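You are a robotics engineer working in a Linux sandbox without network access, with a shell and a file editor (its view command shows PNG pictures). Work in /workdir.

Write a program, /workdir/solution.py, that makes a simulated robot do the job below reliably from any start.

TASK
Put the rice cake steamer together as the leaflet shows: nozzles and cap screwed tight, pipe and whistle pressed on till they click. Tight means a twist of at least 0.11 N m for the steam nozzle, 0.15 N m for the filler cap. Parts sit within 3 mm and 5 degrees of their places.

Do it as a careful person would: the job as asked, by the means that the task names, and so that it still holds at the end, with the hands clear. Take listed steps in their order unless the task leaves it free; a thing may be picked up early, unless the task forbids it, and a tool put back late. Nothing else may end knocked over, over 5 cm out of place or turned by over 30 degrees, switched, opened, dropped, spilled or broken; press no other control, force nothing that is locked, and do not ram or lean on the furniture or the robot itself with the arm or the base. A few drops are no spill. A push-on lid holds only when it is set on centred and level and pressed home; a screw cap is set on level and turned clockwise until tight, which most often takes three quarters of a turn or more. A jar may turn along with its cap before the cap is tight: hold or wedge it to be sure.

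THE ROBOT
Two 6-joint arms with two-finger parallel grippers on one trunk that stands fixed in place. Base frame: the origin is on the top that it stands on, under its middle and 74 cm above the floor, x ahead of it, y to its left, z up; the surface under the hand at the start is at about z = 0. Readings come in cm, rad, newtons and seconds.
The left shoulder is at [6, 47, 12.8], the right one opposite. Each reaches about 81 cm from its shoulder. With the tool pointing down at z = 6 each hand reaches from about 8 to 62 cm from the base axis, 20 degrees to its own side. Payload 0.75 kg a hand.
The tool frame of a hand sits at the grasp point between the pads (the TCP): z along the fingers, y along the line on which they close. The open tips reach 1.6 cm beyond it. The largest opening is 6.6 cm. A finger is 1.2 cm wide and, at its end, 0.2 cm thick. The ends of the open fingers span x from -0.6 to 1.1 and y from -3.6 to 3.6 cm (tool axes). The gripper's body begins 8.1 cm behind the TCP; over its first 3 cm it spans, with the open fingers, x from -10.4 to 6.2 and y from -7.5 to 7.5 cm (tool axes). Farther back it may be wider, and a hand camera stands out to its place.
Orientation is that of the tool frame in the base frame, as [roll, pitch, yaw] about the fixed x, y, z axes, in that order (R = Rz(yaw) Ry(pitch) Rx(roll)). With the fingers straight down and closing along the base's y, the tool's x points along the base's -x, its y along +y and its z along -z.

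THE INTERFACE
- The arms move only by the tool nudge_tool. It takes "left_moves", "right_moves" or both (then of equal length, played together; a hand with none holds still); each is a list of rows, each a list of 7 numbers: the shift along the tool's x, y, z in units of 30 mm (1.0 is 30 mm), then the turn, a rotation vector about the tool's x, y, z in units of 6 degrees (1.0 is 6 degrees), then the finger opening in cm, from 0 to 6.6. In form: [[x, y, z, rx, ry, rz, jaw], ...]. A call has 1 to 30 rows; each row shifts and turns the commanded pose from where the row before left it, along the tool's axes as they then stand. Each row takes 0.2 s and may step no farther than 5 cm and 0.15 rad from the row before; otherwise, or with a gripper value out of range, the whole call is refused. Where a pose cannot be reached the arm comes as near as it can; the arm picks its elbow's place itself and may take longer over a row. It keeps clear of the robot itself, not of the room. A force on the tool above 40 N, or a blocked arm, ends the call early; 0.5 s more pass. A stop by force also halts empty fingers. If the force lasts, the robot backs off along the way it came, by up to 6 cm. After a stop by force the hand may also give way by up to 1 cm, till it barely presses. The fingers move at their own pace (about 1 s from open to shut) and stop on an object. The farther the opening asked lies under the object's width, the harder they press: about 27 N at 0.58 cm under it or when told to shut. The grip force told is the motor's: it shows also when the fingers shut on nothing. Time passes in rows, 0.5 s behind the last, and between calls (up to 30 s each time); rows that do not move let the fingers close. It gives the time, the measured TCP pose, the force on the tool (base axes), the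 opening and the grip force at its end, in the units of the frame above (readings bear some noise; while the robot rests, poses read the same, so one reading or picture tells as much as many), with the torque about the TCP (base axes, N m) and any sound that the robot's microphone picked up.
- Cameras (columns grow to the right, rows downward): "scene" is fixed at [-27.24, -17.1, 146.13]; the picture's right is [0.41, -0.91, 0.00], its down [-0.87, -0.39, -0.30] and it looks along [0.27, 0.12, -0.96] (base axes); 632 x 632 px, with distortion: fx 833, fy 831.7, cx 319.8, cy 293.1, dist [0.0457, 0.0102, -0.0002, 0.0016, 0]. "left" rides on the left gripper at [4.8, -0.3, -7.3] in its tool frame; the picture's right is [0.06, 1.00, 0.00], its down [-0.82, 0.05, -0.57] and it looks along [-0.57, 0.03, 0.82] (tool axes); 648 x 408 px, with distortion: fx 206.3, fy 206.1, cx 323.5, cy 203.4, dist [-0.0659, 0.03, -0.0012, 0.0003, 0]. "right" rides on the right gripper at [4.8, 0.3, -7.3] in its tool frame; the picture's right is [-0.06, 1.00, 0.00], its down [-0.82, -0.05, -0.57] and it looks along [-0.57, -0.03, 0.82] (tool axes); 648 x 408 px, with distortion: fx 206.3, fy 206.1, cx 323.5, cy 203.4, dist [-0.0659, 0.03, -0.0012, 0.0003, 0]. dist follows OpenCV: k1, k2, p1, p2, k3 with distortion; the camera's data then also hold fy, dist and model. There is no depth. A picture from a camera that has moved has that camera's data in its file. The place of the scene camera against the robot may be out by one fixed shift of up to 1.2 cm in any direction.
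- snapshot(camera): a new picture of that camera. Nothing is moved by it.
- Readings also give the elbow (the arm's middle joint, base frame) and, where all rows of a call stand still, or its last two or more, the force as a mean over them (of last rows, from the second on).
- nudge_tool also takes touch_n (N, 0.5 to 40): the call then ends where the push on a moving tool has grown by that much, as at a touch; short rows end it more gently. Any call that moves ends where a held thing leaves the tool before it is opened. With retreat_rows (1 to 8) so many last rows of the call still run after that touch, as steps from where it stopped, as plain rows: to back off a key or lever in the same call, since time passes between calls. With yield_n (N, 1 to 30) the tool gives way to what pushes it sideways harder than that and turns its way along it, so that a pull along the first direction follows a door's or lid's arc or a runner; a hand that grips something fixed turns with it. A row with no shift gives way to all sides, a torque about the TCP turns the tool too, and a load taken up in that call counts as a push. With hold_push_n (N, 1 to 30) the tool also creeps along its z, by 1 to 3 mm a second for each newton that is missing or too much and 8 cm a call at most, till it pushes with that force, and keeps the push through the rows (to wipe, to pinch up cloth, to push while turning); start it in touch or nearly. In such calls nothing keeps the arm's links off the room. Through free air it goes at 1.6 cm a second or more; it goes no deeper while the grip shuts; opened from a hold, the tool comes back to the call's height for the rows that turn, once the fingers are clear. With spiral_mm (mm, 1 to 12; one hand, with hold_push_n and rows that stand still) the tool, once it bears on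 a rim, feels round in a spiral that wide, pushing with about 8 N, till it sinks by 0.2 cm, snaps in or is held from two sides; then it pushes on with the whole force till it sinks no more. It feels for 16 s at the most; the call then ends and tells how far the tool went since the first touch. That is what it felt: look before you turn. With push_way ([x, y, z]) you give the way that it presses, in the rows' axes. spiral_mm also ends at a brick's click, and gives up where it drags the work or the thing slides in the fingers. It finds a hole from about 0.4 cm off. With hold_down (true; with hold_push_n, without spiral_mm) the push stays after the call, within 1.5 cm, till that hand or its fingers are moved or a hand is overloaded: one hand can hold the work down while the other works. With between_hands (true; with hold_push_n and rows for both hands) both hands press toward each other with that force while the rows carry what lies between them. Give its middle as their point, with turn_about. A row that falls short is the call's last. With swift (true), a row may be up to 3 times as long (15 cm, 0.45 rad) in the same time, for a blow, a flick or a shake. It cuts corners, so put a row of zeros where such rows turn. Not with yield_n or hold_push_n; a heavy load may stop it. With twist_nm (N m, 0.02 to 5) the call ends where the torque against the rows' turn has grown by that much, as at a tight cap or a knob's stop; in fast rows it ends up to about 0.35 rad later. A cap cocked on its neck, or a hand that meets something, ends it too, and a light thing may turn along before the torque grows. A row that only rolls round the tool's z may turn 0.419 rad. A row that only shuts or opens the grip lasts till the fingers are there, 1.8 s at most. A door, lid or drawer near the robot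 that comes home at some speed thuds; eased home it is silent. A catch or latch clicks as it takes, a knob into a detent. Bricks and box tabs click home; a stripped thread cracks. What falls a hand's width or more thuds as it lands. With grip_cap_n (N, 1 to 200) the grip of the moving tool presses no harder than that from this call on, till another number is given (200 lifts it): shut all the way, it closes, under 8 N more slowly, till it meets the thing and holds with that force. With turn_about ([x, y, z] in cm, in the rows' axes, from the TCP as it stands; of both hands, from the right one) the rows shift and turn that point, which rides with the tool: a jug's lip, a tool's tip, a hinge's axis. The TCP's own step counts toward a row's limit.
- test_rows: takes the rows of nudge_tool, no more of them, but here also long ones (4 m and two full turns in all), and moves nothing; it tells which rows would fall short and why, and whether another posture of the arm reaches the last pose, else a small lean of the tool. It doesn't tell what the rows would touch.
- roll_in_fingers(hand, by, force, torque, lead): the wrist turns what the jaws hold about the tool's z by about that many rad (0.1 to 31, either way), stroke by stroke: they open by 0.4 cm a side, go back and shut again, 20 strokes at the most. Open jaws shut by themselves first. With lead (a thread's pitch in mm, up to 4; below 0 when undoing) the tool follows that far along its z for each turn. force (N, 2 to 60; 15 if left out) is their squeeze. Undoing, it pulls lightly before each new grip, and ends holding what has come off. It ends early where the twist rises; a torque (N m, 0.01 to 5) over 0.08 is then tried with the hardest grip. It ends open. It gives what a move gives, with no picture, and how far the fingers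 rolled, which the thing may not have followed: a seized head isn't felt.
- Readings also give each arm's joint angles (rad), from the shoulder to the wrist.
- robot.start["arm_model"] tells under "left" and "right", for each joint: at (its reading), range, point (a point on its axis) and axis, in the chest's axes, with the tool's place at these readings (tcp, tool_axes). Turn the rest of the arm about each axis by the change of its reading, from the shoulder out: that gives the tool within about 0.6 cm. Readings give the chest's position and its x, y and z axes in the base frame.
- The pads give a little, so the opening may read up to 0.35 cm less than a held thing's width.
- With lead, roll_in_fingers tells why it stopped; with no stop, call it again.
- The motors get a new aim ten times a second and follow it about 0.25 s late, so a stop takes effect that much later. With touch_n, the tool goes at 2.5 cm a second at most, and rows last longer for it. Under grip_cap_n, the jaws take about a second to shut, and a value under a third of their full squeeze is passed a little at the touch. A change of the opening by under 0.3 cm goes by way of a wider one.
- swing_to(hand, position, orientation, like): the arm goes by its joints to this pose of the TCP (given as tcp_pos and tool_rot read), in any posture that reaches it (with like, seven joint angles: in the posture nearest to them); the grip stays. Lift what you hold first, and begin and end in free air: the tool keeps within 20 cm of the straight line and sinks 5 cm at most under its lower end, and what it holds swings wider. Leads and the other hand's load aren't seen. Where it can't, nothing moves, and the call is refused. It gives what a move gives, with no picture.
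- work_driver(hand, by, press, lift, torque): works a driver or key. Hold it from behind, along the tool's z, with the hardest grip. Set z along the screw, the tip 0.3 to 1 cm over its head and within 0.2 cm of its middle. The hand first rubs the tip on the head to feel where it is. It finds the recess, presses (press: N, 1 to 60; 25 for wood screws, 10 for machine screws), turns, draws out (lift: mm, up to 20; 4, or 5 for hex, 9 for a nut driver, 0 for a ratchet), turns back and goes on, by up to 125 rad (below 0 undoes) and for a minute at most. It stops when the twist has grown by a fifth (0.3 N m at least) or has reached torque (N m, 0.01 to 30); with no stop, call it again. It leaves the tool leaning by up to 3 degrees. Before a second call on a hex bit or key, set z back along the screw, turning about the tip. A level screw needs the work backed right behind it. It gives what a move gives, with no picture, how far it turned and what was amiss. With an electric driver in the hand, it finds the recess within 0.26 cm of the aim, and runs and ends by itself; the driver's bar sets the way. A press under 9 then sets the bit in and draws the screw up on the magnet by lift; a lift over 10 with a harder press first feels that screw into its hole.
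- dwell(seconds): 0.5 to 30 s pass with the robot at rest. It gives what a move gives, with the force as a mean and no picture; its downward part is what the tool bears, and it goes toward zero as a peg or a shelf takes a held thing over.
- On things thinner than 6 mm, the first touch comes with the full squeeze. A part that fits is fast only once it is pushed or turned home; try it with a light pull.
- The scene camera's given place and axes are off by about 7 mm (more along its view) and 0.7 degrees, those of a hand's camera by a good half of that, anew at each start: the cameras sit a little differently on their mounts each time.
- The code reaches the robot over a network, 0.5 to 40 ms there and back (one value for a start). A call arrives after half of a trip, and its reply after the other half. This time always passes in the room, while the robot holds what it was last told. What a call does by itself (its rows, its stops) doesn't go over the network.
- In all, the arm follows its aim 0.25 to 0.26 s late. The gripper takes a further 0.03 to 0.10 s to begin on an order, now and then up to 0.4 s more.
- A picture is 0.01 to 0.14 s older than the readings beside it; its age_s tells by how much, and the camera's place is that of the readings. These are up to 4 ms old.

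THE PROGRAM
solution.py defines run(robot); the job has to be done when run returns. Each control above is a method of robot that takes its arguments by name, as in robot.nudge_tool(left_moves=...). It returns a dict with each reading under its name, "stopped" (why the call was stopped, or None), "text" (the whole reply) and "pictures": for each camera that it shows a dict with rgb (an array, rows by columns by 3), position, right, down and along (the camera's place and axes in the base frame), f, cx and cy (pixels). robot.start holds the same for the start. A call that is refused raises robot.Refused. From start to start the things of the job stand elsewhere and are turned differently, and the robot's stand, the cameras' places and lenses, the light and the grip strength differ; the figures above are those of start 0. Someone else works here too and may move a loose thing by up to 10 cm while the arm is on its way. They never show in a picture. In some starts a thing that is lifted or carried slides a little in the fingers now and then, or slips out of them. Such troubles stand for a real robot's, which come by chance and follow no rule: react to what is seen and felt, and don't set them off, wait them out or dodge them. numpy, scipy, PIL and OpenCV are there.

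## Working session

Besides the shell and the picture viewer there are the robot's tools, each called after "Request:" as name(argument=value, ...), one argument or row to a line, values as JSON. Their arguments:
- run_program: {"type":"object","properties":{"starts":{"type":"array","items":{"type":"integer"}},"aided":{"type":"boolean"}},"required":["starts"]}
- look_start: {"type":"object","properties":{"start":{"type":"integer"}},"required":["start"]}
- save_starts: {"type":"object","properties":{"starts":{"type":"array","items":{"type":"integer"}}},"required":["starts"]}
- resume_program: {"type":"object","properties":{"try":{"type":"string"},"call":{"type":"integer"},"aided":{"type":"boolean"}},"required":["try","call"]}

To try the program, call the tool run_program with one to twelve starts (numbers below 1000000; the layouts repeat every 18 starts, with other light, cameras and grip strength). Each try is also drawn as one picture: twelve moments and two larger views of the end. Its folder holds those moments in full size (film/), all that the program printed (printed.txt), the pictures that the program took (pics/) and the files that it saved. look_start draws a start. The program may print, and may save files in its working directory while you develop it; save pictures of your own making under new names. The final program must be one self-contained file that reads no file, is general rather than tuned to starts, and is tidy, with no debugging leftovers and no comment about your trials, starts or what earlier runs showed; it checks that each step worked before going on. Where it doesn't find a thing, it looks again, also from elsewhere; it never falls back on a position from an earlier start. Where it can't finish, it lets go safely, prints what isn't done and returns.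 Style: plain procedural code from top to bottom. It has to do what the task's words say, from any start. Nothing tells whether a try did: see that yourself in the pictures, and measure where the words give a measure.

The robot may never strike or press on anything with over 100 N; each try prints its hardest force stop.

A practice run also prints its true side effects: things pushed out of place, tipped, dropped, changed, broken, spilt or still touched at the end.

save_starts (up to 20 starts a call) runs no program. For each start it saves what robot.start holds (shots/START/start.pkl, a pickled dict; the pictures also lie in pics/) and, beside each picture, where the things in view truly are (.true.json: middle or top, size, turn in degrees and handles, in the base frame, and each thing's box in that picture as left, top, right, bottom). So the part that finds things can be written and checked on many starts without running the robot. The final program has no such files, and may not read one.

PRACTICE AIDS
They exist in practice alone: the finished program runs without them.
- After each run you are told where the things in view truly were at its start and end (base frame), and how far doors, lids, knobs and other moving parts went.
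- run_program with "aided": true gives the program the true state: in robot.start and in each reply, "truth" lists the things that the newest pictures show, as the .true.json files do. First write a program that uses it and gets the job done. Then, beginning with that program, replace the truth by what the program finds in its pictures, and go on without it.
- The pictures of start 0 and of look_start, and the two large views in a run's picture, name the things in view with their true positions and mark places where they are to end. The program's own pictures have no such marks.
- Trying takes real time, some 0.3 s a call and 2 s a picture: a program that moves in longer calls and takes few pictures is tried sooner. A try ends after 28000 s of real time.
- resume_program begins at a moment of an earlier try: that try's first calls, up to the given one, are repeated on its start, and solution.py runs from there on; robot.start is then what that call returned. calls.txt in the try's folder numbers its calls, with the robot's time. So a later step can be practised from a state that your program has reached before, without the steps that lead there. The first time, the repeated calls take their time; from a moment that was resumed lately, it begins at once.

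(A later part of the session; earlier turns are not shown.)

```bash
cd /workdir; cat src/a_base.py
```

```text
"""Assembles the rice cake steamer in the order of its leaflet. Lengths are in cm."""
from collections import namedtuple
from itertools import chain, product

import cv2
import numpy as np
from scipy.ndimage import gaussian_filter, maximum_filter
from scipy.optimize import least_squares
from scipy.spatial.transform import Rotation

# Every part is a solid of revolution. wall: (radius, height) from the foot up; rims: the corners of
# the wall that show as a crease; bore, socket: radius of the hole in its top and in its foot;
# tint: middle and spread of log(R/G) and log(G/B) in white light; lies: its tilt on its side, if not 90.
BRASS, STEEL = (0.25, 1.0, 0.2, 0.6), (0.0, 0.03, 0.13, 0.2)
SHAPES = {
    "ring": dict(wall=[(1.89, 0), (1.89, 0.48)], bore=1.35, socket=1.35, rims=[1], tint=(0.95, 0.2, 0.4, 0.25)),
    "cap": dict(wall=[(1.855, 0), (1.855, 1.98)], bore=0, socket=1.35, rims=[1], tint=STEEL),
    "nozzle": dict(wall=[(1.96, 0), (1.96, 1.2), (1.46, 1.201), (1.46, 2.2), (1.21, 2.6)], bore=0, socket=0.52,
                   rims=[1, 4], tint=BRASS, lies=105),
    "pipe": dict(wall=[(0.625, 0), (0.625, 6.5)], bore=0.42, socket=0.42, rims=[1], tint=(0.48, 0.52, 0.36, 0.42)),
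    "whistle": dict(wall=[(1.08, 0), (1.08, 2.15), (0.49, 2.74)], bore=0.19, socket=0.68, rims=[1, 2], tint=STEEL),
    "mould": dict(wall=[(2.04, 0), (2.04, 7.0)], bore=1.51, socket=1.51, rims=[1], tint=(0.2, 0.55, 0.15, 0.3)),
    "lid": dict(wall=[(1.15, 0), (1.45, 0.799), (2.09, 0.8), (2.09, 1.17), (0.82, 1.35), (0.82, 2.95), (0.6, 3.1)],
                bore=0, rims=[3, 4], tint=(0.48, 0.33, 0.22, 0.22), lies=127),
    "neck": dict(wall=[(1.31, 0), (1.31, 1.38), (1.05, 1.74)], bore=1.04, rims=[], tint=STEEL),
    "ringed neck": dict(wall=[(1.89, 0), (1.89, 0.48), (1.31, 0.481), (1.31, 1.38), (1.05, 1.74)], bore=1.04, rims=[1],
                        tint=STEEL),
    "stud": dict(wall=[(0.49, 0), (0.49, 0.78), (0.39, 0.95)], bore=0, rims=[], tint=BRASS),
    "spigot": dict(wall=[(0.38, 0), (0.38, 1.1), (0.3, 1.3)], bore=0, rims=[], tint=BRASS),
}
TUBES = ("ring", "pipe", "mould")  # alike at both ends
MAT, DECK = 0.8, 8.42  # heights of the mats and of the boiler's top
BODY, HANDLES = np.array([[0, 0, 0], [7.5, 14.1, DECK]]), np.array([[0, 0, 6.3], [3.8, 16.3, 0.7]])  # middle, half size
STUDS = [(-3.41, y) for y in (9.9, 3.3, -3.3, -9.9)]  # in the boiler's frame: x away from the robot
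NECK, SPIGOT = (4.0, 6.6), (4.0, -6.6)
STOCK = {"right": dict(nozzle=4, ring=1, cap=1, whistle=1, pipe=1), "left": dict(mould=4, lid=4)}
# The leaflet's steps: part, place on the boiler, height of the part's foot above the boiler's top.
JOB = ([("ring", NECK, 0), ("cap", NECK, 0.5)] + [("nozzle", stud, 0) for stud in STUDS]
       + [("pipe", SPIGOT, 0), ("whistle", SPIGOT, 5.4)]
       + [("mould", stud, 1.17) for stud in STUDS[::-1]] + [("lid", stud, 7.37) for stud in STUDS[::-1]])
THREADS = {"cap": (0.6, 0.15), "nozzle": (0.45, 0.11)}  # depth of the thread, twist that counts as tight (N m)
CLICKING = ("pipe", "whistle")
SNUG = ("ring", "cap", "nozzle", "pipe", "whistle")
# How the fingers take a part: radius there, height of their tips above its foot, force.
GRIPS = {"ring": (1.88, 0.12, 25), "cap": (1.87, 0.6, 20), "nozzle": (1.95, 0.35, 20), "pipe": (0.65, 3.5, 40),
         "whistle": (1.08, 0.5, 40), "mould": (2.04, 4.6, 15), "lid": (0.86, 1.65, 12)}
JOINTS = [0, 1, 3, 4, 5, 6]
STIFFNESS = np.array([43, 265, 227, 10.4, 37, 10.4])  # of the joints, N m a radian

UP = np.array([0, 0, 1.0])
inv, norm = np.linalg.inv, np.linalg.norm
arms = {}
world = {}


class Trouble(Exception):
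    """A step did not work out."""


# ---------------------------------------------------------------- geometry

def turn(vector):
    return cv2.Rodrigues(np.asarray(vector, float))[0]


def turn_of(R):
    return Rotation.from_matrix(R).as_rotvec()


def frame(position, R=np.eye(3)):
    T = np.eye(4)
    T[:3, :3], T[:3, 3] = R, position
    return T


def apply(T, points):
    return np.asarray(points) @ T[:3, :3].T + T[:3, 3]


def squared(columns):
    """The rotation matrix nearest to three rounded axes."""
    u, _, vt = np.linalg.svd(np.array(columns).T)
    return u @ vt


def planar(x, y, angle):
    return frame([x, y, 0], turn([0, 0, angle]))


def raised(pose, by):
    return frame([0, 0, by]) @ pose


def tipping(axis):
    """The shortest turn that takes the vertical onto an axis."""
    about = np.cross(UP, axis)
    return turn(about / (norm(about) + 1e-9) * np.arctan2(norm(about), axis[2]))


def pointing(yaw, lean=0):
    """Fingers down, the camera looking towards yaw, and the tips swung that way by lean (degrees)."""
    return turn([0, 0, np.radians(yaw)]) @ turn([0, -np.radians(lean), 0]) @ np.diag([-1.0, 1.0, -1.0])


def height(kind):
    return SHAPES[kind]["wall"][-1][1]


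def radius(kind):
    return max(r for r, _ in SHAPES[kind]["wall"])


def foot_of(thing):
    return apply(world["boiler"], thing["at"]) if "at" in thing else thing["foot"]


def pose_of(thing):
    """Only a part that does not stand upright has an axis noted."""
    return frame(foot_of(thing), tipping(thing.get("axis", UP)))


def middle_of(thing):
    return apply(pose_of(thing), UP * height(thing["kind"]) / 2)


def stack(seat):
    """What stands on the boiler at a place, from the bottom up."""
    return [fitting for fitting in world["fittings"] if norm(fitting["at"][:2] - seat[:2]) < 1]


def in_sight():
    """The uppermost thing at each place on the boiler."""
    return [fitting for fitting in world["fittings"] if fitting is stack(fitting["at"])[-1]]


# ---------------------------------------------------------------- kinematics

def forward(arm, q):
    """Tool pose of the nominal arm, with each joint's axis and a point on it."""
    T, axes, points = np.eye(4), [], []
    for axis, point, angle in zip(arm["axes"], arm["points"], q - arm["at"]):
        axes.append(T[:3, :3] @ axis)
        points.append(apply(T, point))
        R = turn(axis * angle)
        T = T @ frame(point - R @ point, R)
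    return T @ arm["tool"], np.array(axes), np.array(points)


def inverse(arm, goal, q):
    for _ in range(40):
        T, axes, points = forward(arm, q)
        error = np.r_[goal[:3, 3] - T[:3, 3], 20 * turn_of(goal[:3, :3] @ T[:3, :3].T)]
        if abs(error).max() < 1e-4:
            break
        J = np.c_[np.cross(axes, T[:3, 3] - points), 20 * axes].T
        q = q + np.clip(np.linalg.solve(J.T @ J + 0.01 * np.eye(6), J.T @ error), -0.3, 0.3)
    return q


def true_tool(arm, q):
    """arm['errors'] holds six joint offsets, the shift of the base, and the camera's shift and turn."""
    return arm["base"] @ frame(arm["errors"][6:9]) @ forward(arm, q + arm["errors"][:6])[0]


def true_mount(arm):
    return arm["mount"] @ frame(arm["errors"][9:12], turn(arm["errors"][12:]))


def joints_for(arm, pose, near):
    offsets = arm["errors"][:6]
    return inverse(arm, frame(-arm["errors"][6:9]) @ inv(arm["base"]) @ pose, near + offsets) - offsets


def note(reply):
    """Takes the readings of a reply over."""
    for hand, arm in arms.items():
        R = Rotation.from_euler("xyz", reply[hand + "_tool_rot"]).as_matrix()
        arm["read"] = frame(reply[hand + "_tcp_pos"], R)
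        arm["q"] = inverse(arm, arm["read"], np.array(reply[hand + "_joint angles"])[JOINTS])
        arm["width"] = reply[hand + "_grip_width"]
    world["heard"] += reply.get("heard") or ""
    return reply


def call(control, **arguments):
    try:
        return getattr(world["robot"], control)(**arguments)
    except world["robot"].Refused as refusal:
        raise Trouble("the robot refused: %s" % refusal)


def camera_pose(picture):
    return frame(picture["position"], squared([picture["right"], picture["down"], picture["along"]]))


def set_up(robot):
    world.update(robot=robot, boiler=None, parts=[], tried=[], heard="", busy="right",
                 fittings=[dict(kind="stud", at=np.r_[place, DECK]) for place in STUDS]
                 + [dict(kind="neck", at=np.r_[NECK, DECK]), dict(kind="spigot", at=np.r_[SPIGOT, DECK])])
    chest = np.array(robot.start["chest position"]) * [0, 0, 1]
    for hand, side in (("right", -1), ("left", 1)):
        model = robot.start["arm_model"][hand]
        axes = np.array(model["axis"])[JOINTS]
        arms[hand] = dict(hand=hand, side=side, axes=axes / norm(axes, axis=1)[:, None],
                          points=np.array(model["point"])[JOINTS] + chest, at=np.array(model["at"])[JOINTS],
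                          range=np.array(model["range"])[JOINTS],
                          tool=frame(model["tcp"] + chest, squared(model["tool_axes"])),
                          errors=np.zeros(15), base=np.eye(4), white=np.ones(3), bias=np.zeros(6), jaw=6.6, held=None)
    note(robot.start)
    for hand, arm in arms.items():
        arm["aim"], arm["clockwise"] = arm["read"], np.sign(arm["axes"][5] @ arm["tool"][:3, 2])
        picture = robot.start["pictures"][hand]
        arm["mount"] = inv(arm["read"]) @ camera_pose(picture)
        arm["lens"] = dict({key: picture[key] for key in ("f", "fy", "cx", "cy", "dist")}, size=picture["rgb"].shape[:2])
```

```bash
cd /workdir; cat src/b_vision.py src/c_calib.py src/c_hunt.py
```

```text
# ---------------------------------------------------------------- seeing

NARROW, WIDE = (2.5, 1.5, 1.25), (6, 3, 1.5, 1.25)  # how far to look for edges, round by round (pixels)
Hit = namedtuple("Hit", "foot axis quality free colour")


def pixels(view, points):
    X = apply(view["to_camera"], points)
    depth = np.maximum(X[..., 2], 0.5)
    x, y = np.clip(X[..., 0] / depth, -3, 3), np.clip(X[..., 1] / depth, -3, 3)
    k1, k2, p1, p2, k3 = view["dist"]
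    r2 = x * x + y * y
    gain = 1 + r2 * (k1 + r2 * (k2 + r2 * k3))
    return np.stack([view["f"] * (x * gain + 2 * p1 * x * y + p2 * (r2 + 2 * x * x)) + view["cx"],
                     view["fy"] * (y * gain + p1 * (r2 + 2 * y * y) + 2 * p2 * x * y) + view["cy"]], -1)


def sample(image, uv, how=cv2.INTER_LINEAR):
    count = uv.size // 2
    grid = np.resize(uv.astype(np.float32), (count // 256 + 1, 256, 2))
    values = cv2.remap(image, grid, None, how).reshape(-1, *image.shape[2:])
    return values[:count].reshape(*uv.shape[:-1], *image.shape[2:])


def circle(r, z, count):
    angle = np.linspace(0, 2 * np.pi, count, endpoint=False)
    return np.c_[r * np.cos(angle), r * np.sin(angle), np.full(count, z)]


def finger(side, width):
    """Points on the edges of one finger in the tool frame."""
    tip, waist, root = (1.55, -0.15, 0.9, 0.15), (-3, -0.9, 1.9, 1.85), (-6, -1.5, 2.4, 3.4)
    layers = np.r_[np.linspace(tip, waist, 4), np.linspace(waist, root, 3)[1:]]
    return np.array([[x, side * (width / 2 + out), z] for z, back, front, thick in layers
                     for x in np.linspace(back, front, 3) for out in (0, thick)])


def hull(kind, pose):
    return apply(pose, np.vstack([circle(radius(kind), z, 8) for z in (0, height(kind))]))


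def blot(view, points):
    hull = cv2.convexHull(pixels(view, points).astype(np.int32))
    cv2.fillConvexPoly(view["free"], hull, 0)
    cv2.polylines(view["free"], [hull], True, 0, 7)


def view_from(arm, tool, width):
    """The hand camera at a tool pose, with the mask of what the fingers leave free."""
    eye = tool @ true_mount(arm)
    view = dict(arm["lens"], tool=tool, eye=eye, to_camera=inv(eye), free=np.zeros(arm["lens"]["size"], np.uint8))
    view["free"][3:-3, 3:-3] = 1
    for side in (-1, 1):
        blot(view, apply(tool, finger(side, width)))
    return view


def develop(arm, view):
    """Gives a picture its calibrated pose and its colour layers."""
    view.update(view_from(arm, true_tool(arm, view["q"]), view["width"]))
    R, G, B = cv2.split(view["rgb"] / arm["white"].astype(np.float32))
    view["layers"] = np.dstack([(R + G + B) / 5, (R - G) * 1.2, (R + G) / 2 - B])
    view["tint"] = np.dstack([np.log((R + 6) / (G + 6)), np.log((G + 6) / (B + 6)), view["rgb"].max(2)])
    return view


def look(arm):
    view = dict(call("snapshot", camera=arm["hand"])["pictures"][arm["hand"]])
    view.update(q=inverse(arm, camera_pose(view) @ inv(arm["mount"]), arm["q"]), width=arm["width"])
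    return develop(arm, view)


def outline(kind, eye):
    """Points and tangents of the edges of a part that show from eye, all in the part's frame."""
    shape = SHAPES[kind]
    wall, bore, top = np.array(shape["wall"]), shape["bore"], height(kind)
    rims = [(r, z, k in shape["rims"]) for k, (r, z) in enumerate(wall)] + [(bore, top, True)] * (bore > 0)
    if eye[2] < 0:
        rims = [(wall[0, 0], 0, True)] + rims[1:] + [(shape.get("socket"), 0, True)] * ("socket" in shape)
    points, tangents, creases = [], [], []
    for r, z, crease in rims:
        points.append(circle(r, z, int(14 + 24 * r)))
        tangents.append(np.cross([0, 0, 1 / r], points[-1]))
        creases += [crease] * len(points[-1])
    for (r0, z0), (r1, z1) in zip(wall, wall[1:]):
        cosine = (r0 + (r1 - r0) / (z1 - z0) * (eye[2] - z0)) / (norm(eye[:2]) + 1e-6)
        if z1 - z0 > 0.25 and abs(cosine) < 1:
            count = int(1 + 4 * (z1 - z0))
            for angle in np.arctan2(eye[1], eye[0]) + np.arccos(cosine) * np.array([1, -1]):
                A, B = (np.array([r * np.cos(angle), r * np.sin(angle), z]) for r, z in ((r0, z0), (r1, z1)))
                points.append(A + (np.arange(count)[:, None] + 0.5) / count * (B - A))
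                tangents.append(np.tile((B - A) / norm(B - A), (count, 1)))
                creases += [False] * count
    points, tangents = np.vstack(points), np.vstack(tangents)
    sight = (points - eye) / norm(points - eye, axis=1)[:, None]
    steps = np.geomspace(0.06, 7, 22)
    X = points[:, None] + np.r_[-steps, steps][:, None] * sight[:, None]
    r, z = np.hypot(X[..., 0], X[..., 1]), X[..., 2]
    solid = (z > 0.005) & (z < top - 0.005) & (r < np.interp(z, wall[:, 1], wall[:, 0]) - 0.005) & (r > bore * 1.01)
    shows = ~solid[:, :22].any(1) & (~solid[:, 22:].any(1) | creases)
    return points[shows], tangents[shows]


def contour(view, kind, pose):
    """The outline of a part at pose: its points in the part's frame, their pixels and normals."""
    points, tangents = outline(kind, apply(inv(pose), view["eye"][:3, 3]))
    uv = pixels(view, apply(pose, points))
    along = pixels(view, apply(pose, points + 0.02 * tangents)) - uv
    return points, uv, along[:, ::-1] * [1, -1] / (norm(along, axis=1)[:, None] + 1e-9)


def colour_match(kind, tint):
    trust = np.clip(tint[..., 2:] / 150, 0.45, 1)  # shade has a colour of its own
    off = ((trust * (tint[..., :2] - SHAPES[kind]["tint"][:2]) / SHAPES[kind]["tint"][2:]) ** 2).sum(-1)
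    return np.maximum(1 / (1 + off ** 2), 0.4 * (tint[..., 2] > 250))


def tinted(view, kind, pose, shifts):
    """The share of a part's body that has its colour, for each shift of the pose."""
    shape = SHAPES[kind]
    wall = np.array(shape["wall"])
    body = np.vstack([circle(0.6 * np.interp(z, wall[:, 1], wall[:, 0]) + 0.4 * shape["bore"], z, 8)
                      for z in np.array([0.2, 0.55, 0.9]) * height(kind)])
    uv = pixels(view, apply(pose, body) + shifts[:, None])
    free = sample(view["free"], uv)
    return (colour_match(kind, sample(view["tint"], uv)) * free).sum(1) / np.maximum(free.sum(1), 10)


def nearest_edges(view, uv, normals, reach):
    """Distance along each normal to the likeliest edge, and that edge's strength."""
    steps = np.arange(-reach - 1, reach + 1.01, 0.25)
    line = uv[:, None] + steps[:, None] * normals[:, None]
    along = normals[:, None, ::-1] * [1, -1]
    profile = sum(sample(view["layers"], line + k * along, cv2.INTER_CUBIC) for k in (-0.8, 0, 0.8)) / 3
    slope, steps = norm(profile[:, 6:] - profile[:, :-6], axis=2), steps[4:-4]
    before, here, after = slope[:, :-2], slope[:, 1:-1], slope[:, 2:]
    merit = ((here >= after) & (here > before)) * np.sqrt(here) * np.exp(-0.5 * (steps / reach) ** 2)
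    best = np.arange(len(uv)), merit.argmax(1)
    shift = 0.125 * (before - after) / np.minimum(before - 2 * here + after, -1e-6)
    return steps[best[1]] + np.clip(shift[best], -0.2, 0.2), here[best] * (merit[best] > 0)


def edge_terms(view, kind, pose, reach):
    """For each point of a part's outline: whether it is free, how it moves with the part's pose, how far its
    likeliest edge is and how strong, and how near counts as on it."""
    middle = frame([0, 0, height(kind) / 2])
    points, uv, normals = contour(view, kind, pose)
    nudged = [pose @ middle @ frame(d[:3], turn(d[3:])) @ inv(middle) for d in 1e-3 * np.eye(6)]
    J = np.array([((pixels(view, apply(T, points)) - uv) * normals).sum(1) for T in nudged]).T * 1e3
    tolerance = np.hypot(0.75, 0.03 * view["f"] / norm((pose @ middle - view["eye"])[:3, 3]))
    return (sample(view["free"], uv, cv2.INTER_NEAREST) > 0, J, *nearest_edges(view, uv, normals, reach),
            np.full(len(uv), tolerance))


def fit(views, kind, pose, slack, reaches=NARROW):
    """Moves a part's pose onto the edges in the pictures. slack: how far it may shift and turn along and
    about its own axes. Returns the pose, the share of its free outline that met an edge, and the free share."""
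    middle = frame([0, 0, height(kind) / 2])
    first, change = pose @ middle, np.zeros(6)
    for reach in reaches:
        free, *terms = map(np.concatenate, zip(*(edge_terms(view, kind, pose, reach) for view in views)))
        if free.sum() < 12:
            return pose, 0, 0
        J, gaps, strength, tolerance = (term[free] for term in terms)
        J, step = J * slack, np.zeros(6)
        for _ in range(4):
            miss = gaps - J @ step
            weight = strength / (strength + 15) / (1 + (2 * miss / reach) ** 2)
            step = np.linalg.solve((J.T * weight) @ J + np.eye(6), (J.T * weight) @ gaps - change)
        change += step
        pose = first @ frame((change * slack)[:3], turn((change * slack)[3:])) @ inv(middle)
    return pose, np.mean(strength / (strength + 6) / (1 + (miss / tolerance) ** 2)), free.mean()


def outline_match(view, kind, pose, shifts, probe=1.3):
    """How well a part's outline lies on edges, to within probe pixels, for each shift of the pose."""
    points, _, normals = contour(view, kind, pose)
    thin = 1 + len(points) // 60
    uv, normals = pixels(view, apply(pose, points[::thin]) + shifts[:, None]), probe * normals[::thin]
    across, along = (norm(sample(view["layers"], uv + d) - sample(view["layers"], uv - d), axis=2)
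                     for d in (normals, normals[:, ::-1] * [1, -1]))
    free = sample(view["free"], uv, cv2.INTER_NEAREST)
    return (free * (across - along) / (across + along + 15)).sum(1) / np.maximum(free.sum(1), 0.7 * len(normals))


def grid(span, step):
    ticks = np.arange(-np.floor(span / step), span / step + 1e-6) * step
    return np.array([[x, y, 0] for x in ticks for y in ticks])


def locate(view, kind, near, span=1.5, axis=None):
    """Finds a part within span of a place: an upright one at that height, or one whose axis is about as given."""
    pose = frame(near, tipping(UP if axis is None else axis))
    shifts = grid(span, norm(near - view["eye"][:3, 3]) / view["f"] * 1.6)
    colour = tinted(view, kind, pose, shifts)
    shifts, colour = shifts[colour >= 0.3], colour[colour >= 0.3]
    edge = outline_match(view, kind, pose, shifts) if len(shifts) else np.zeros(1)
    if edge.max() <= 0.15:
        return None
    slack = np.array([1, 1, 0, 0, 0, 0] if axis is None else [0.1, 0.1, 0.1, 0.02, 0.02, 0])
    pose, quality, free = fit([view], kind, frame(shifts[np.argmax(edge * np.sqrt(colour))]) @ pose, slack)
    hit = Hit(pose[:3, 3], pose[:3, 2], quality, free, tinted(view, kind, pose, np.zeros((1, 3)))[0])
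    return hit if hit.quality > 0.3 and hit.free > 0.6 and hit.colour > 0.3 else None


def detect(view, kind, z, span=24):
    """Feet of all upright parts of a kind that stand at height z in the picture, the clearest first."""
    tiles = grid(span, 3) + np.r_[view["eye"][:2, 3], z]
    tiles = tiles[norm(tiles - view["eye"][:3, 3], axis=1) < 36]
    tiles = tiles[sample(view["free"], pixels(view, tiles + [0, 0, height(kind) / 2]), cv2.INTER_NEAREST) > 0]
    tiles = tiles[tinted(view, kind, np.eye(4), (tiles[:, None] + grid(1.5, 0.5)).reshape(-1, 3))
                  .reshape(len(tiles), -1).max(1) > 0.25] if len(tiles) else tiles
    found = []
    for hit in sorted(filter(None, (locate(view, kind, tile, 1.6) for tile in tiles)), key=lambda hit: -hit.quality):
        if all(norm(hit.foot - other.foot) > 1.6 * radius(kind) for other in found):
            found.append(hit)
    return found


# ---------------------------------------------------------------- finding the boiler, calibrating

def match_boiler(view, stretch):
    """Finds the pattern of the boiler's fittings anywhere in a picture whose scale may be out by stretch.
    Returns the boiler's pose and the pairs of fitting and seen foot, or None."""
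    fittings = in_sight()
    seen = {}
    for fitting in fittings:
        key = fitting["kind"], round(fitting["at"][2], 1)
        seen[key] = seen.get(key) or detect(view, *key)[:9]
    pairs = [(k, hit.foot, hit.quality) for k, f in enumerate(fittings) for hit in seen[f["kind"], round(f["at"][2], 1)]]
    index, quality = np.array([p[0] for p in pairs]), np.array([p[2] for p in pairs])
    model = np.array([complex(*fittings[k]["at"][:2]) for k in index])
    found = np.array([complex(*p[1][:2]) for p in pairs])
    best = (0, None)
    for i, j in zip(*np.nonzero(index[:, None] < index)):
        factor = (found[j] - found[i]) / (model[j] - model[i])
        if abs(abs(factor) - 1) < stretch and abs(np.angle(factor)) < 0.9:
            origin = found[i] - factor * model[i]
            merit = quality * np.maximum(1 - (abs(origin + factor * model - found) / (0.3 + 4 * stretch)) ** 2, 0)
            chosen = [np.argmax(merit * (index == k)) for k in set(index[merit > 0])]
            if len(chosen) >= 3 and np.ptp(model[chosen].real) > 1 and merit[chosen].sum() > max(best[0], 1.5):
                best = merit[chosen].sum(), (planar(origin.real, origin.imag, np.angle(factor)),
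                                             [(fittings[index[n]], pairs[n][1]) for n in chosen])
    return best[1]


def sighting(view, thing, foot):
    return view, thing, pixels(view, foot + [0, 0, height(thing["kind"]) / 2])


def adjust(arm, sightings, parts):
    """Fits the arm's errors, the boiler's pose and the places of the parts to all sightings at once.
    Returns what is left over, in pixels."""
    spread = np.r_[np.radians([1, 3, 3, 3, 3, 3]), 0.7, 0.4, 0.12, 0.4, 0.4, 0.4, np.radians([0.5, 0.5, 0.5])]
    views = list({id(view): view for view, _, _ in sightings}.values())

    def misses(x):
        arm["errors"], world["boiler"] = x[:15] * spread, planar(*x[15:18])
        for part, place in zip(parts, x[18:].reshape(-1, 2)):
            part["foot"] = np.r_[place, part["foot"][2]]
        for view in views:
            view["to_camera"] = inv(true_tool(arm, view["q"]) @ true_mount(arm))
        return np.ravel([sighting(view, thing, foot_of(thing))[2] - uv for view, thing, uv in sightings])

    B = world["boiler"]
    x = np.concatenate([arm["errors"] / spread, B[:2, 3], [np.arctan2(B[1, 0], B[0, 0])]]
                       + [part["foot"][:2] for part in parts])
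    for scale in (5, 1.5, 0.6):
        weight = 1 / np.sqrt(1 + (misses(x) / scale) ** 2) if scale < 5 else 1
        x = least_squares(lambda x: np.r_[misses(x) * weight, 0.3 * x[:15]], x, loss="soft_l1", ftol=1e-3).x
    left = norm(misses(x).reshape(-1, 2), axis=1)
    for view in views:
        develop(arm, view)
    return left


def gather(views, stock, heights, apart, known=()):
    """The parts that several pictures agree on, to within apart; stock names each kind and how many to look for."""
    clusters = []
    for kind, level in ((kind, level) for kind in stock for level in heights(kind)):
        for foot, _, quality, *_ in (hit for view in views for hit in detect(view, kind, level)):
            same = [c for c in clusters if c["kind"] == kind and c["foot"][2] == level and norm(c["foot"] - foot) < apart]
            if same:
                same[0]["merit"] += quality ** 3
            elif on_boiler(foot) == (level == DECK):
                clusters.append(dict(kind=kind, foot=np.r_[foot[:2], level], merit=quality ** 3))
    parts = []
    for cluster in sorted(clusters, key=lambda c: -c["merit"]):
        if (cluster["merit"] > 0.2 and sum(p["kind"] == cluster["kind"] for p in parts) < stock[cluster["kind"]]
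                and all(norm((foot_of(p) - cluster["foot"])[:2]) > 2 for p in [*parts, *known])):
            parts.append(cluster)
    return parts


def on_boiler(point):
    return bool((abs(apply(inv(world["boiler"]), point)[:2]) < BODY[1, :2]).all())


def sight_all(views, things):
    return [sighting(view, thing, hit.foot) for view in views for thing in things
            if norm(foot_of(thing) - view["eye"][:3, 3]) < 36
            for hit in [locate(view, thing["kind"], foot_of(thing), 0.6)]
            if hit and hit.quality > 0.42 and hit.free > 0.85]


def solve_survey(arm, mat_views, boiler_views, stock):
    """Calibrates an arm from its survey pictures. Returns the loose parts, or None if they disagree."""
    views = mat_views + boiler_views
    colours = np.vstack([view["rgb"][:160:4, ::4].reshape(-1, 3) for view in views]).astype(float)
    colours = colours[colours.max(1) < 245]
    colours = colours[colours.min(1) >= np.percentile(colours.min(1), 70)]
    arm["white"] = np.median(colours / colours[:, 1:2], axis=0)
    matches = [(view, match_boiler(develop(arm, view), 0.15)) for view in boiler_views]
    matches = [(view, *match) for view, match in matches if match]
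    if len(matches) < 3:
        return None
    middle = np.median([pose[:2, 3] for _, pose, _ in matches], axis=0)
    matches = sorted((m for m in matches if norm(m[1][:2, 3] - middle) < 5), key=lambda m: -len(m[2]))
    if len(matches) < 3:
        return None
    world["boiler"] = matches[0][1]
    adjust(arm, [sighting(view, *pair) for view, _, pairs in matches for pair in pairs], [])
    parts = gather([develop(arm, view) for view in mat_views], stock, lambda kind: [MAT * (1 + (kind == "ring"))], 1.0)
    for _ in range(2):
        sightings = sight_all([develop(arm, view) for view in views], world["fittings"] + parts)
        parts = [part for part in parts if any(thing is part for _, thing, _ in sightings)]
        left = adjust(arm, sightings, parts)
    trace("calibrated", np.percentile(left, [50, 90]), len(left), np.degrees(arm["errors"][:6]))
    return parts if np.sum(left < 1) > 25 else None


# ---------------------------------------------------------------- making out a part that lies anyhow

def seen_from(view, points):
    """Whether points lie in the free part of a picture, near enough and not behind the boiler."""
    eye, ends = (apply(inv(world["boiler"]), p) for p in (view["eye"][:3, 3], points))
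    crossings = (np.array([-BODY[1], BODY[1]]) - eye) / (ends - eye + 1e-9)[..., None, :]
    enters, leaves = crossings.min(-2).max(-1), crossings.max(-2).min(-1)
    return ((sample(view["free"], pixels(view, points), cv2.INTER_NEAREST) > 0) & (norm(ends - eye, axis=-1) < 42)
            & ((enters > leaves) | (enters > 1) | (leaves < 0)))


def masked(view, things, beyond=np.inf):
    """A picture with those of the things blotted out that are nearer than beyond."""
    view = dict(view, free=view["free"].copy())
    for thing in things:
        points = hull(thing["kind"], pose_of(thing))
        if apply(view["to_camera"], points)[:, 2].min() > 2 and norm(middle_of(thing) - view["eye"][:3, 3]) < beyond:
            blot(view, points)
    return view


def suspects(views, kind):
    """Places where the pictures agree on something of a part's colour and size, the likeliest first."""
    cells = np.moveaxis(np.mgrid[-5:54, -56:57, 0.5:14], 0, -1)
    votes, voters = np.zeros((2, *cells.shape[:3]))
    for view in views:
        likely = colour_match(kind, view["tint"])
        if SHAPES[kind]["tint"] == STEEL:  # grey says little, but the part stands out from what it lies on
            grey = np.log(view["tint"][..., 2] + 10).astype(np.float32)
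            likely = likely * np.minimum(2.5 * abs(grey - cv2.blur(grey, (41, 41))), 1)
        sees = seen_from(masked(view, world["parts"] + world["fittings"]), cells)
        votes += sees * sample(cv2.blur(likely, (5, 5)), pixels(view, cells))
        voters += sees
    size = max(height(kind) / 4, radius(kind) / 2)
    near, around = (gaussian_filter(votes / (voters + 1), sigma, mode="constant") for sigma in (size, 2.5 * size))
    score = near - around
    peaks = (score == maximum_filter(score, 3)) & (score > 0.1 * score.max())
    places = cells[peaks][np.argsort(-score[peaks])]
    room = room_at(places)
    return places[(room[:, :-1].min(1) > 0) & (room[:, -1] > -3)]


def attitudes(kind):
    """Directions in which the axis of a part at rest may point: up, leaning, or on its side."""
    lies, step = SHAPES[kind].get("lies", 90), 12 if height(kind) > 4 else 18
    tilts = [0, 12, 24, 36, lies - 13, lies] + [lies + 13] * (kind not in TUBES)
    return np.array([turn([0, 0, yaw]) @ turn([0, tilt, 0]) @ UP for tilt in np.radians(tilts)
                     for yaw in np.linspace(0, 2 * np.pi, 1 + int(360 * np.sin(tilt) / step), endpoint=False)])


def lowest_point(kind, pose):
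    return min(apply(pose, circle(r, z, 24))[:, 2].min() for r, z in SHAPES[kind]["wall"])


def examine(views, kind, middle):
    """The part that best explains the pictures about a place, with the merit of its fit."""
    others = [thing for thing in world["parts"] + world["fittings"] if norm(middle_of(thing) - middle) > 0.1]
    views = [masked(view, others, norm(view["eye"][:3, 3] - middle)) for view in views]
    views = sorted((view for view in views if seen_from(view, middle[None])[0]),
                   key=lambda view: norm(view["eye"][:3, 3] - middle))[:5]
    axes, shifts, guesses = attitudes(kind), np.array(list(product(np.arange(-1.5, 1.6, 0.5), repeat=3))), []
    for axis in axes if len(views) > 1 else []:
        pose = frame(middle - axis * height(kind) / 2, tipping(axis))
        colour = np.mean([tinted(view, kind, pose, shifts) for view in views], axis=0)
        best = np.argsort(-colour)[:len(shifts) if SHAPES[kind]["tint"] == STEEL else 60]
        if colour.max() > 0.3:
            merit = colour[best] * sum(outline_match(view, kind, pose, shifts[best], 3) for view in views[:3])
            guesses.append((merit.max() + (axis[2] == 1), frame(shifts[best[merit.argmax()]]) @ pose))
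    part = dict(kind=kind, foot=middle, merit=0)
    for _, guess in sorted(guesses, key=lambda guess: -guess[0])[:14]:
        tips = 0.2 * (guess[2, 2] < 1)
        pose, quality, free = fit(views, kind, guess, np.array([0.5, 0.5, 0.5, tips, tips, 0]), (6, 4) + WIDE[1:])
        foot, axis = pose[:3, 3], pose[:3, 2]
        above_ground = lowest_point(kind, pose) - DECK * on_boiler(apply(pose, UP * height(kind) / 2))
        upright, at_rest = axis[2] > 0.995, np.max(axes @ axis) > np.cos(np.radians(12)) and -1 < above_ground < 2
        merit = (quality - 0.02 * (not upright)) * (free > 0.4) * at_rest
        if merit > part["merit"] and tinted(views[0], kind, pose, np.zeros((1, 3)))[0] > 0.3:
            part = dict(kind=kind, foot=foot, axis=axis, merit=merit)
            if upright:
                del part["axis"]
                foot[2] = next((level for level in levels(kind) if abs(level - foot[2]) < 0.25), foot[2])
    return part


def levels(kind):
    """The heights at which a loose part may stand; the ring starts out on a rib."""
    return [MAT, 0, DECK] + [2 * MAT] * (kind == "ring")
```

```bash
cd /workdir; cat src/d_motion.py
```

```text
# ---------------------------------------------------------------- moving

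YAWS = np.arange(-180, 180, 6)
BLOCKS = [((-3.2, -7.5, -10.2), (3.2, 7.5, -8.1)), ((4, -1.5, -8.8), (6.3, 1.5, -6.7)),  # rail, camera
          ((-10.4, -2.3, -15), (-4, 2.3, -10.5)), ((-2.8, -2.8, -14), (2.8, 2.8, -12))]  # rear block, wrist
BULK = np.array([point for corners in BLOCKS
                 for point in product(*(np.linspace(a, b, 2 + int((b - a) / 2.4)) for a, b in zip(*corners)))])


def tool_now(arm):
    return true_tool(arm, arm["q"])


def reach_of(arm, pose):
    """The vector from the shoulder to the wrist."""
    return apply(inv(arm["base"]) @ pose, [0, 0, -20]) - arm["points"][1]


def posture(arm, pose):
    """Joint readings for a tool pose, elbow up and the wrist not wound round."""
    wrist = reach_of(arm, pose)
    q = np.array([np.arctan2(wrist[1], wrist[0]) * arm["axes"][0][2], 0, 1.6, 0, 1.4, 0])
    T, axes, _ = forward(arm, q)
    D = T[:3, :3].T @ pose[:3, :3]
    q[5] = np.arctan2(D[1, 0] - D[0, 1], D[0, 0] + D[1, 1]) * (axes[5] @ T[:3, 2])
    return joints_for(arm, pose, q)


def lead(arm, q, way, push):
    """How far each joint's command must run ahead of it: against sag, against friction if it is to move
    the given way, and to push down with so many newtons."""
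    T, axes, points = forward(arm, q)
    lever = norm((T[:3, 3] - points[0])[:2])
    sag = np.radians([0, 0.029 * lever - 0.22, 0.4, 0, 0, 0])
    friction = np.radians([0.15, 0.5 + 0.0113 * lever, 0.4, 0.2, 0.25, 0.25])
    load = -push * np.cross(axes, T[:3, 3] - points)[:, 2] / 100
    return arm["bias"] - sag + way * friction + load / STIFFNESS


def aim_afresh(arm):
    """Makes the commanded pose known again by giving it outright."""
    pose = forward(arm, arm["q"] + lead(arm, arm["q"], 0, 0))[0]
    arm["aim"] = arm["read"]
    note(call("swing_to", hand=arm["hand"], position=pose[:3, 3].tolist(),
              orientation=Rotation.from_matrix(pose[:3, :3]).as_euler("xyz").tolist()))
    arm["aim"] = pose


def send(arm, commands, **options):
    """Plays a list of commanded joint angles, one or more rows each."""
    rows = []
    for q in commands:
        start, end = arm["aim"], forward(arm, q)[0]
        shift, swing = end[:3, 3] - start[:3, 3], turn_of(start[:3, :3].T @ end[:3, :3])
        count = 1 + int(max(norm(shift) / 4.8, norm(swing) / 0.145))
        for k in range(count):
            local = (start[:3, :3] @ turn(swing * k / count)).T @ shift
            rows.append([*(local / count / 3).tolist(), *(np.degrees(swing) / count / 6).tolist(), float(arm["jaw"])])
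        arm["aim"] = end
    for k in range(0, len(rows), 30):
        reply = note(call("nudge_tool", **{arm["hand"] + "_moves": rows[k:k + 30]}, **options))
        if "out of reach" in reply["text"]:
            reply["stopped"] = "out of reach"
        if reply["stopped"]:
            trace("  STOPPED", reply["stopped"][:90])
            aim_afresh(arm)
            break
    return reply


def line(arm, q0, q1, count):
    """Tool poses on the straight line between two postures, turning as the joints would."""
    start, end = true_tool(arm, q0)[:3, 3], true_tool(arm, q1)[:3, 3]
    return [frame(start + s * (end - start), true_tool(arm, q0 + s * (q1 - q0))[:3, :3])
            for s in np.arange(1, count + 1) / count]


def move(arm, *goals, pace=2.5, push=0, **options):
    """Straight lines through the goals at pace cm a row, with sag and friction allowed for."""
    q, commands = arm["q"], []
    for goal in goals:
        q1 = posture(arm, goal)
        if norm(true_tool(arm, q1) - goal) > 0.5 or (q1 != np.clip(q1, *arm["range"].T)).any():
            raise Trouble("a place is out of the %s hand's reach" % arm["hand"])
        length = max(norm(goal[:3, 3] - true_tool(arm, q)[:3, 3]) / pace, abs(q1 - q).max() / 0.13)
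        count = 1 + int(length)
        for pose in line(arm, q, q1, count):
            before, q = q, joints_for(arm, pose, q)
            way = np.sign(q - before) * (abs(q - before) > 5e-4 / count)
            commands.append(q + lead(arm, q, way, push))
    commands += [commands[-1], q + lead(arm, q, way * (push > 0), push)]
    reply = send(arm, commands, **options)
    arm["miss"] = (q - arm["q"]) * (way != 0)
    return reply


def go(arm, *goals, **options):
    stopped = move(arm, *goals, **options)["stopped"]
    if stopped:
        raise Trouble("the %s hand was stopped on its way" % arm["hand"])


def settle(arm, goal, across=0.06, along=0.12, pace=1.2):
    """Goes to a pose in free air and corrects until the tool is within the given distances of it."""
    for attempt in range(8):
        go(arm, goal, pace=pace)
        now = tool_now(arm)
        off, tilt = now[:3, 3] - goal[:3, 3], norm(np.cross(now[:3, 2], goal[:3, 2]))
        arm["bias"] = arm["bias"] + 0.5 * np.clip(arm["miss"], -0.015, 0.015)
        slack = 1 + attempt / 4
        if norm(off[:2]) < across * slack and abs(off[2]) < along * slack and tilt < 0.012 * slack:
            return
    trace("  unsettled", off, np.degrees(tilt))
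    if norm(off) > 0.5:
        raise Trouble("the hand does not get to its place")


def dip(arm, depth):
    """Sinks by the shoulder alone: the other joints stay stuck in their friction, so the tool does not drift."""
    q, command = arm["q"], inverse(arm, arm["aim"], arm["q"])
    T, axes, points = forward(arm, q)
    angle = -depth / np.cross(axes[1], T[:3, 3] - points[1])[2]
    first = max(command[1], q[1] + lead(arm, q, np.sign(angle), 0)[1], key=lambda start: start * angle)
    return send(arm, [np.r_[command[0], first + share * angle, command[2:]] for share in (0, 0.2, 0.4, 0.6, 0.8, 1, 1, 1)])


def set_jaw(arm, opening, force=200):
    arm["jaw"] = opening
    rows = [[0, 0, 0, 0, 0, 0, float(opening)]] * 3
    return note(call("nudge_tool", **{arm["hand"] + "_moves": rows}, grip_cap_n=force))


def hand_points(arm, opening):
    """Points on the fingers, throughout the gripper's body and on the held part, in the tool frame."""
    points = [finger(-1, opening), finger(1, opening), BULK]
    if arm["held"]:
        points.append(hull(arm["held"]["kind"], arm["held"]["grip"]))
    return np.vstack(points)


def room_at(points, ignore=(), lift=0):
    """How far points are from the robot's stand, from each thing, from the boiler (if they were higher by lift)
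    and from where the leaflet may stand."""
    posts = [(0, 0, 5, 9), (-1, 0, 3.5, 60)]
    posts += [(*arm["points"][0][:2], *size) for arm in arms.values() for size in ((10, 3), (5.5, 15))]
    for thing in world["parts"] + world["fittings"]:
        if not any(thing is other for other in ignore):
            axis, r = thing.get("axis", UP), radius(thing["kind"])
            for share in (0, 0.5, 1) if "axis" in thing else (1,):
                x, y, z = foot_of(thing) + share * height(thing["kind"]) * axis
                posts.append((x, y, r, z + r * norm(axis[:2])))
    posts = np.array(posts)
    x, y, z = np.moveaxis(points, -1, 0)
    things = np.maximum(norm(points[..., None, :2] - posts[:, :2], axis=-1) - posts[:, 2], z[..., None] - posts[:, 3])
    local = apply(inv(world["boiler"]), points) + np.multiply.outer(lift, UP)
    boiler = np.minimum(*((abs(local - middle) - half).max(-1) for middle, half in (BODY, HANDLES))) - 0.4
    front = np.clip(max([0] + [middle_of(part)[0] + 4 for part in world["parts"] if "axis" in part]), 33, 38)
    leaflet = np.max([front + 0.25 * z - x, abs(y) - 36, z - 25], axis=0)
    return np.concatenate([things, boiler[..., None], leaflet[..., None]], -1)


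def gaps(arm, poses, opening, ignore=()):
    """For each pose, how far the hand is from being out of reach, from the table and from all that stands about.
    The fingertips and what they hold may come down onto the table and the boiler."""
    shape = hand_points(arm, opening)
    points, low = np.array([apply(pose, shape) for pose in poses]), shape[:, 2] > -2
    lift = 1.9 * np.outer([on_boiler(pose[:3, 3]) for pose in poses], low)
    reach = [min(59.5 - norm(w), norm(w[:2]) - 7) for w in (reach_of(arm, pose) for pose in poses)]
    return np.c_[reach, (points[..., 2] + 3.5 * low - 2 * MAT).min(1), room_at(points, [arm["held"], *ignore], lift).min(1)]


def travel(arm, goal):
    """Up, across and down to a pose, no higher and no farther round than it takes to keep clear of everything."""
    start = tool_now(arm)
    direct = [start] + line(arm, arm["q"], posture(arm, goal), 16)
    best = None
    for up, down, aside in sorted(product(range(0, 21, 2), range(0, 21, 2), (0, 5, 10, -5)),
                                  key=lambda way: way[0] + way[1] + 2 * abs(way[2])):
        path = [frame([aside * (1 - abs(k / 8 - 1)), 0, up + (down - up) * k / 16]) @ T for k, T in enumerate(direct)]
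        free = gaps(arm, path, max(arm["width"], arm["jaw"]))
        cost = np.sum(np.maximum(2 - free, 0) ** 2 + 30 * np.maximum(0.3 - free, 0)) + 0.1 * (up + down + 2 * abs(aside))
        if best is None or cost < best[0]:
            best = cost, free.min(), [path[0]] * (up > 0) + [path[8]] * (aside != 0) + [path[16]] * (down > 0)
        if free.min() > 2:
            break
    trace("  travel", goal[:3, 3].round(1), "room %.1f" % best[1], len(best[2])) if best[1] < 1.2 else 0
    if best[1] < -0.8:
        raise Trouble("the %s hand has no free way" % arm["hand"])
    go(arm, *best[2], goal)


def allowed(arm, poses, margin=0.8):
    """Whether the robot itself can take the hand through the poses, and a margin nearer to its shoulder."""
    inward = -reach_of(arm, poses[-1]) * [1, 1, 0]
    spare = frame(margin * (inward / norm(inward) - [0, 0, 1])) @ poses[-1]
    path = line(arm, arm["q"], posture(arm, raised(poses[0], 4)), 3)[:2] + list(poses) + [spare]
    aims = [arm["aim"]] + [forward(arm, posture(arm, pose))[0] for pose in path]
    steps = [inv(a) @ b for a, b in zip(aims, aims[1:])]
    rows = [[*(D[:3, 3] / 3).tolist(), *(np.degrees(turn_of(D[:3, :3])) / 6).tolist(), float(arm["jaw"])] for D in steps]
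    text = call("test_rows", **{arm["hand"] + "_moves": rows})["text"]
    return not any("row %d" % k in text for k in range(3, len(rows) + 1))


def best_yaw(arm, poses_for, opening, ignore, yaws, margin=0.8):
    """The yaw at which the poses leave most room and are easy on the wrist, or None if none will do."""
    ranked = []
    for yaw in yaws:
        poses = poses_for(yaw)
        q = posture(arm, poses[0])
        free = gaps(arm, poses, opening, ignore).min()
        if free > -0.3 and abs(q[5]) < 2.85 and q[4] > 0.35 and q[2] < 3.0:
            cramped = max(0, 18 - norm(reach_of(arm, poses[0])[:2]))
            ranked.append((min(free, 1.5) - 0.2 * abs(q[5]) - 0.3 * abs(q[3]) - 0.1 * cramped, yaw, free))
    for _, yaw, free in sorted(ranked, reverse=True):
        if allowed(arm, poses_for(yaw), margin):
            trace("  yaw", yaw, "room %.1f" % free) if free < 1 else 0
            return yaw
    return None
```

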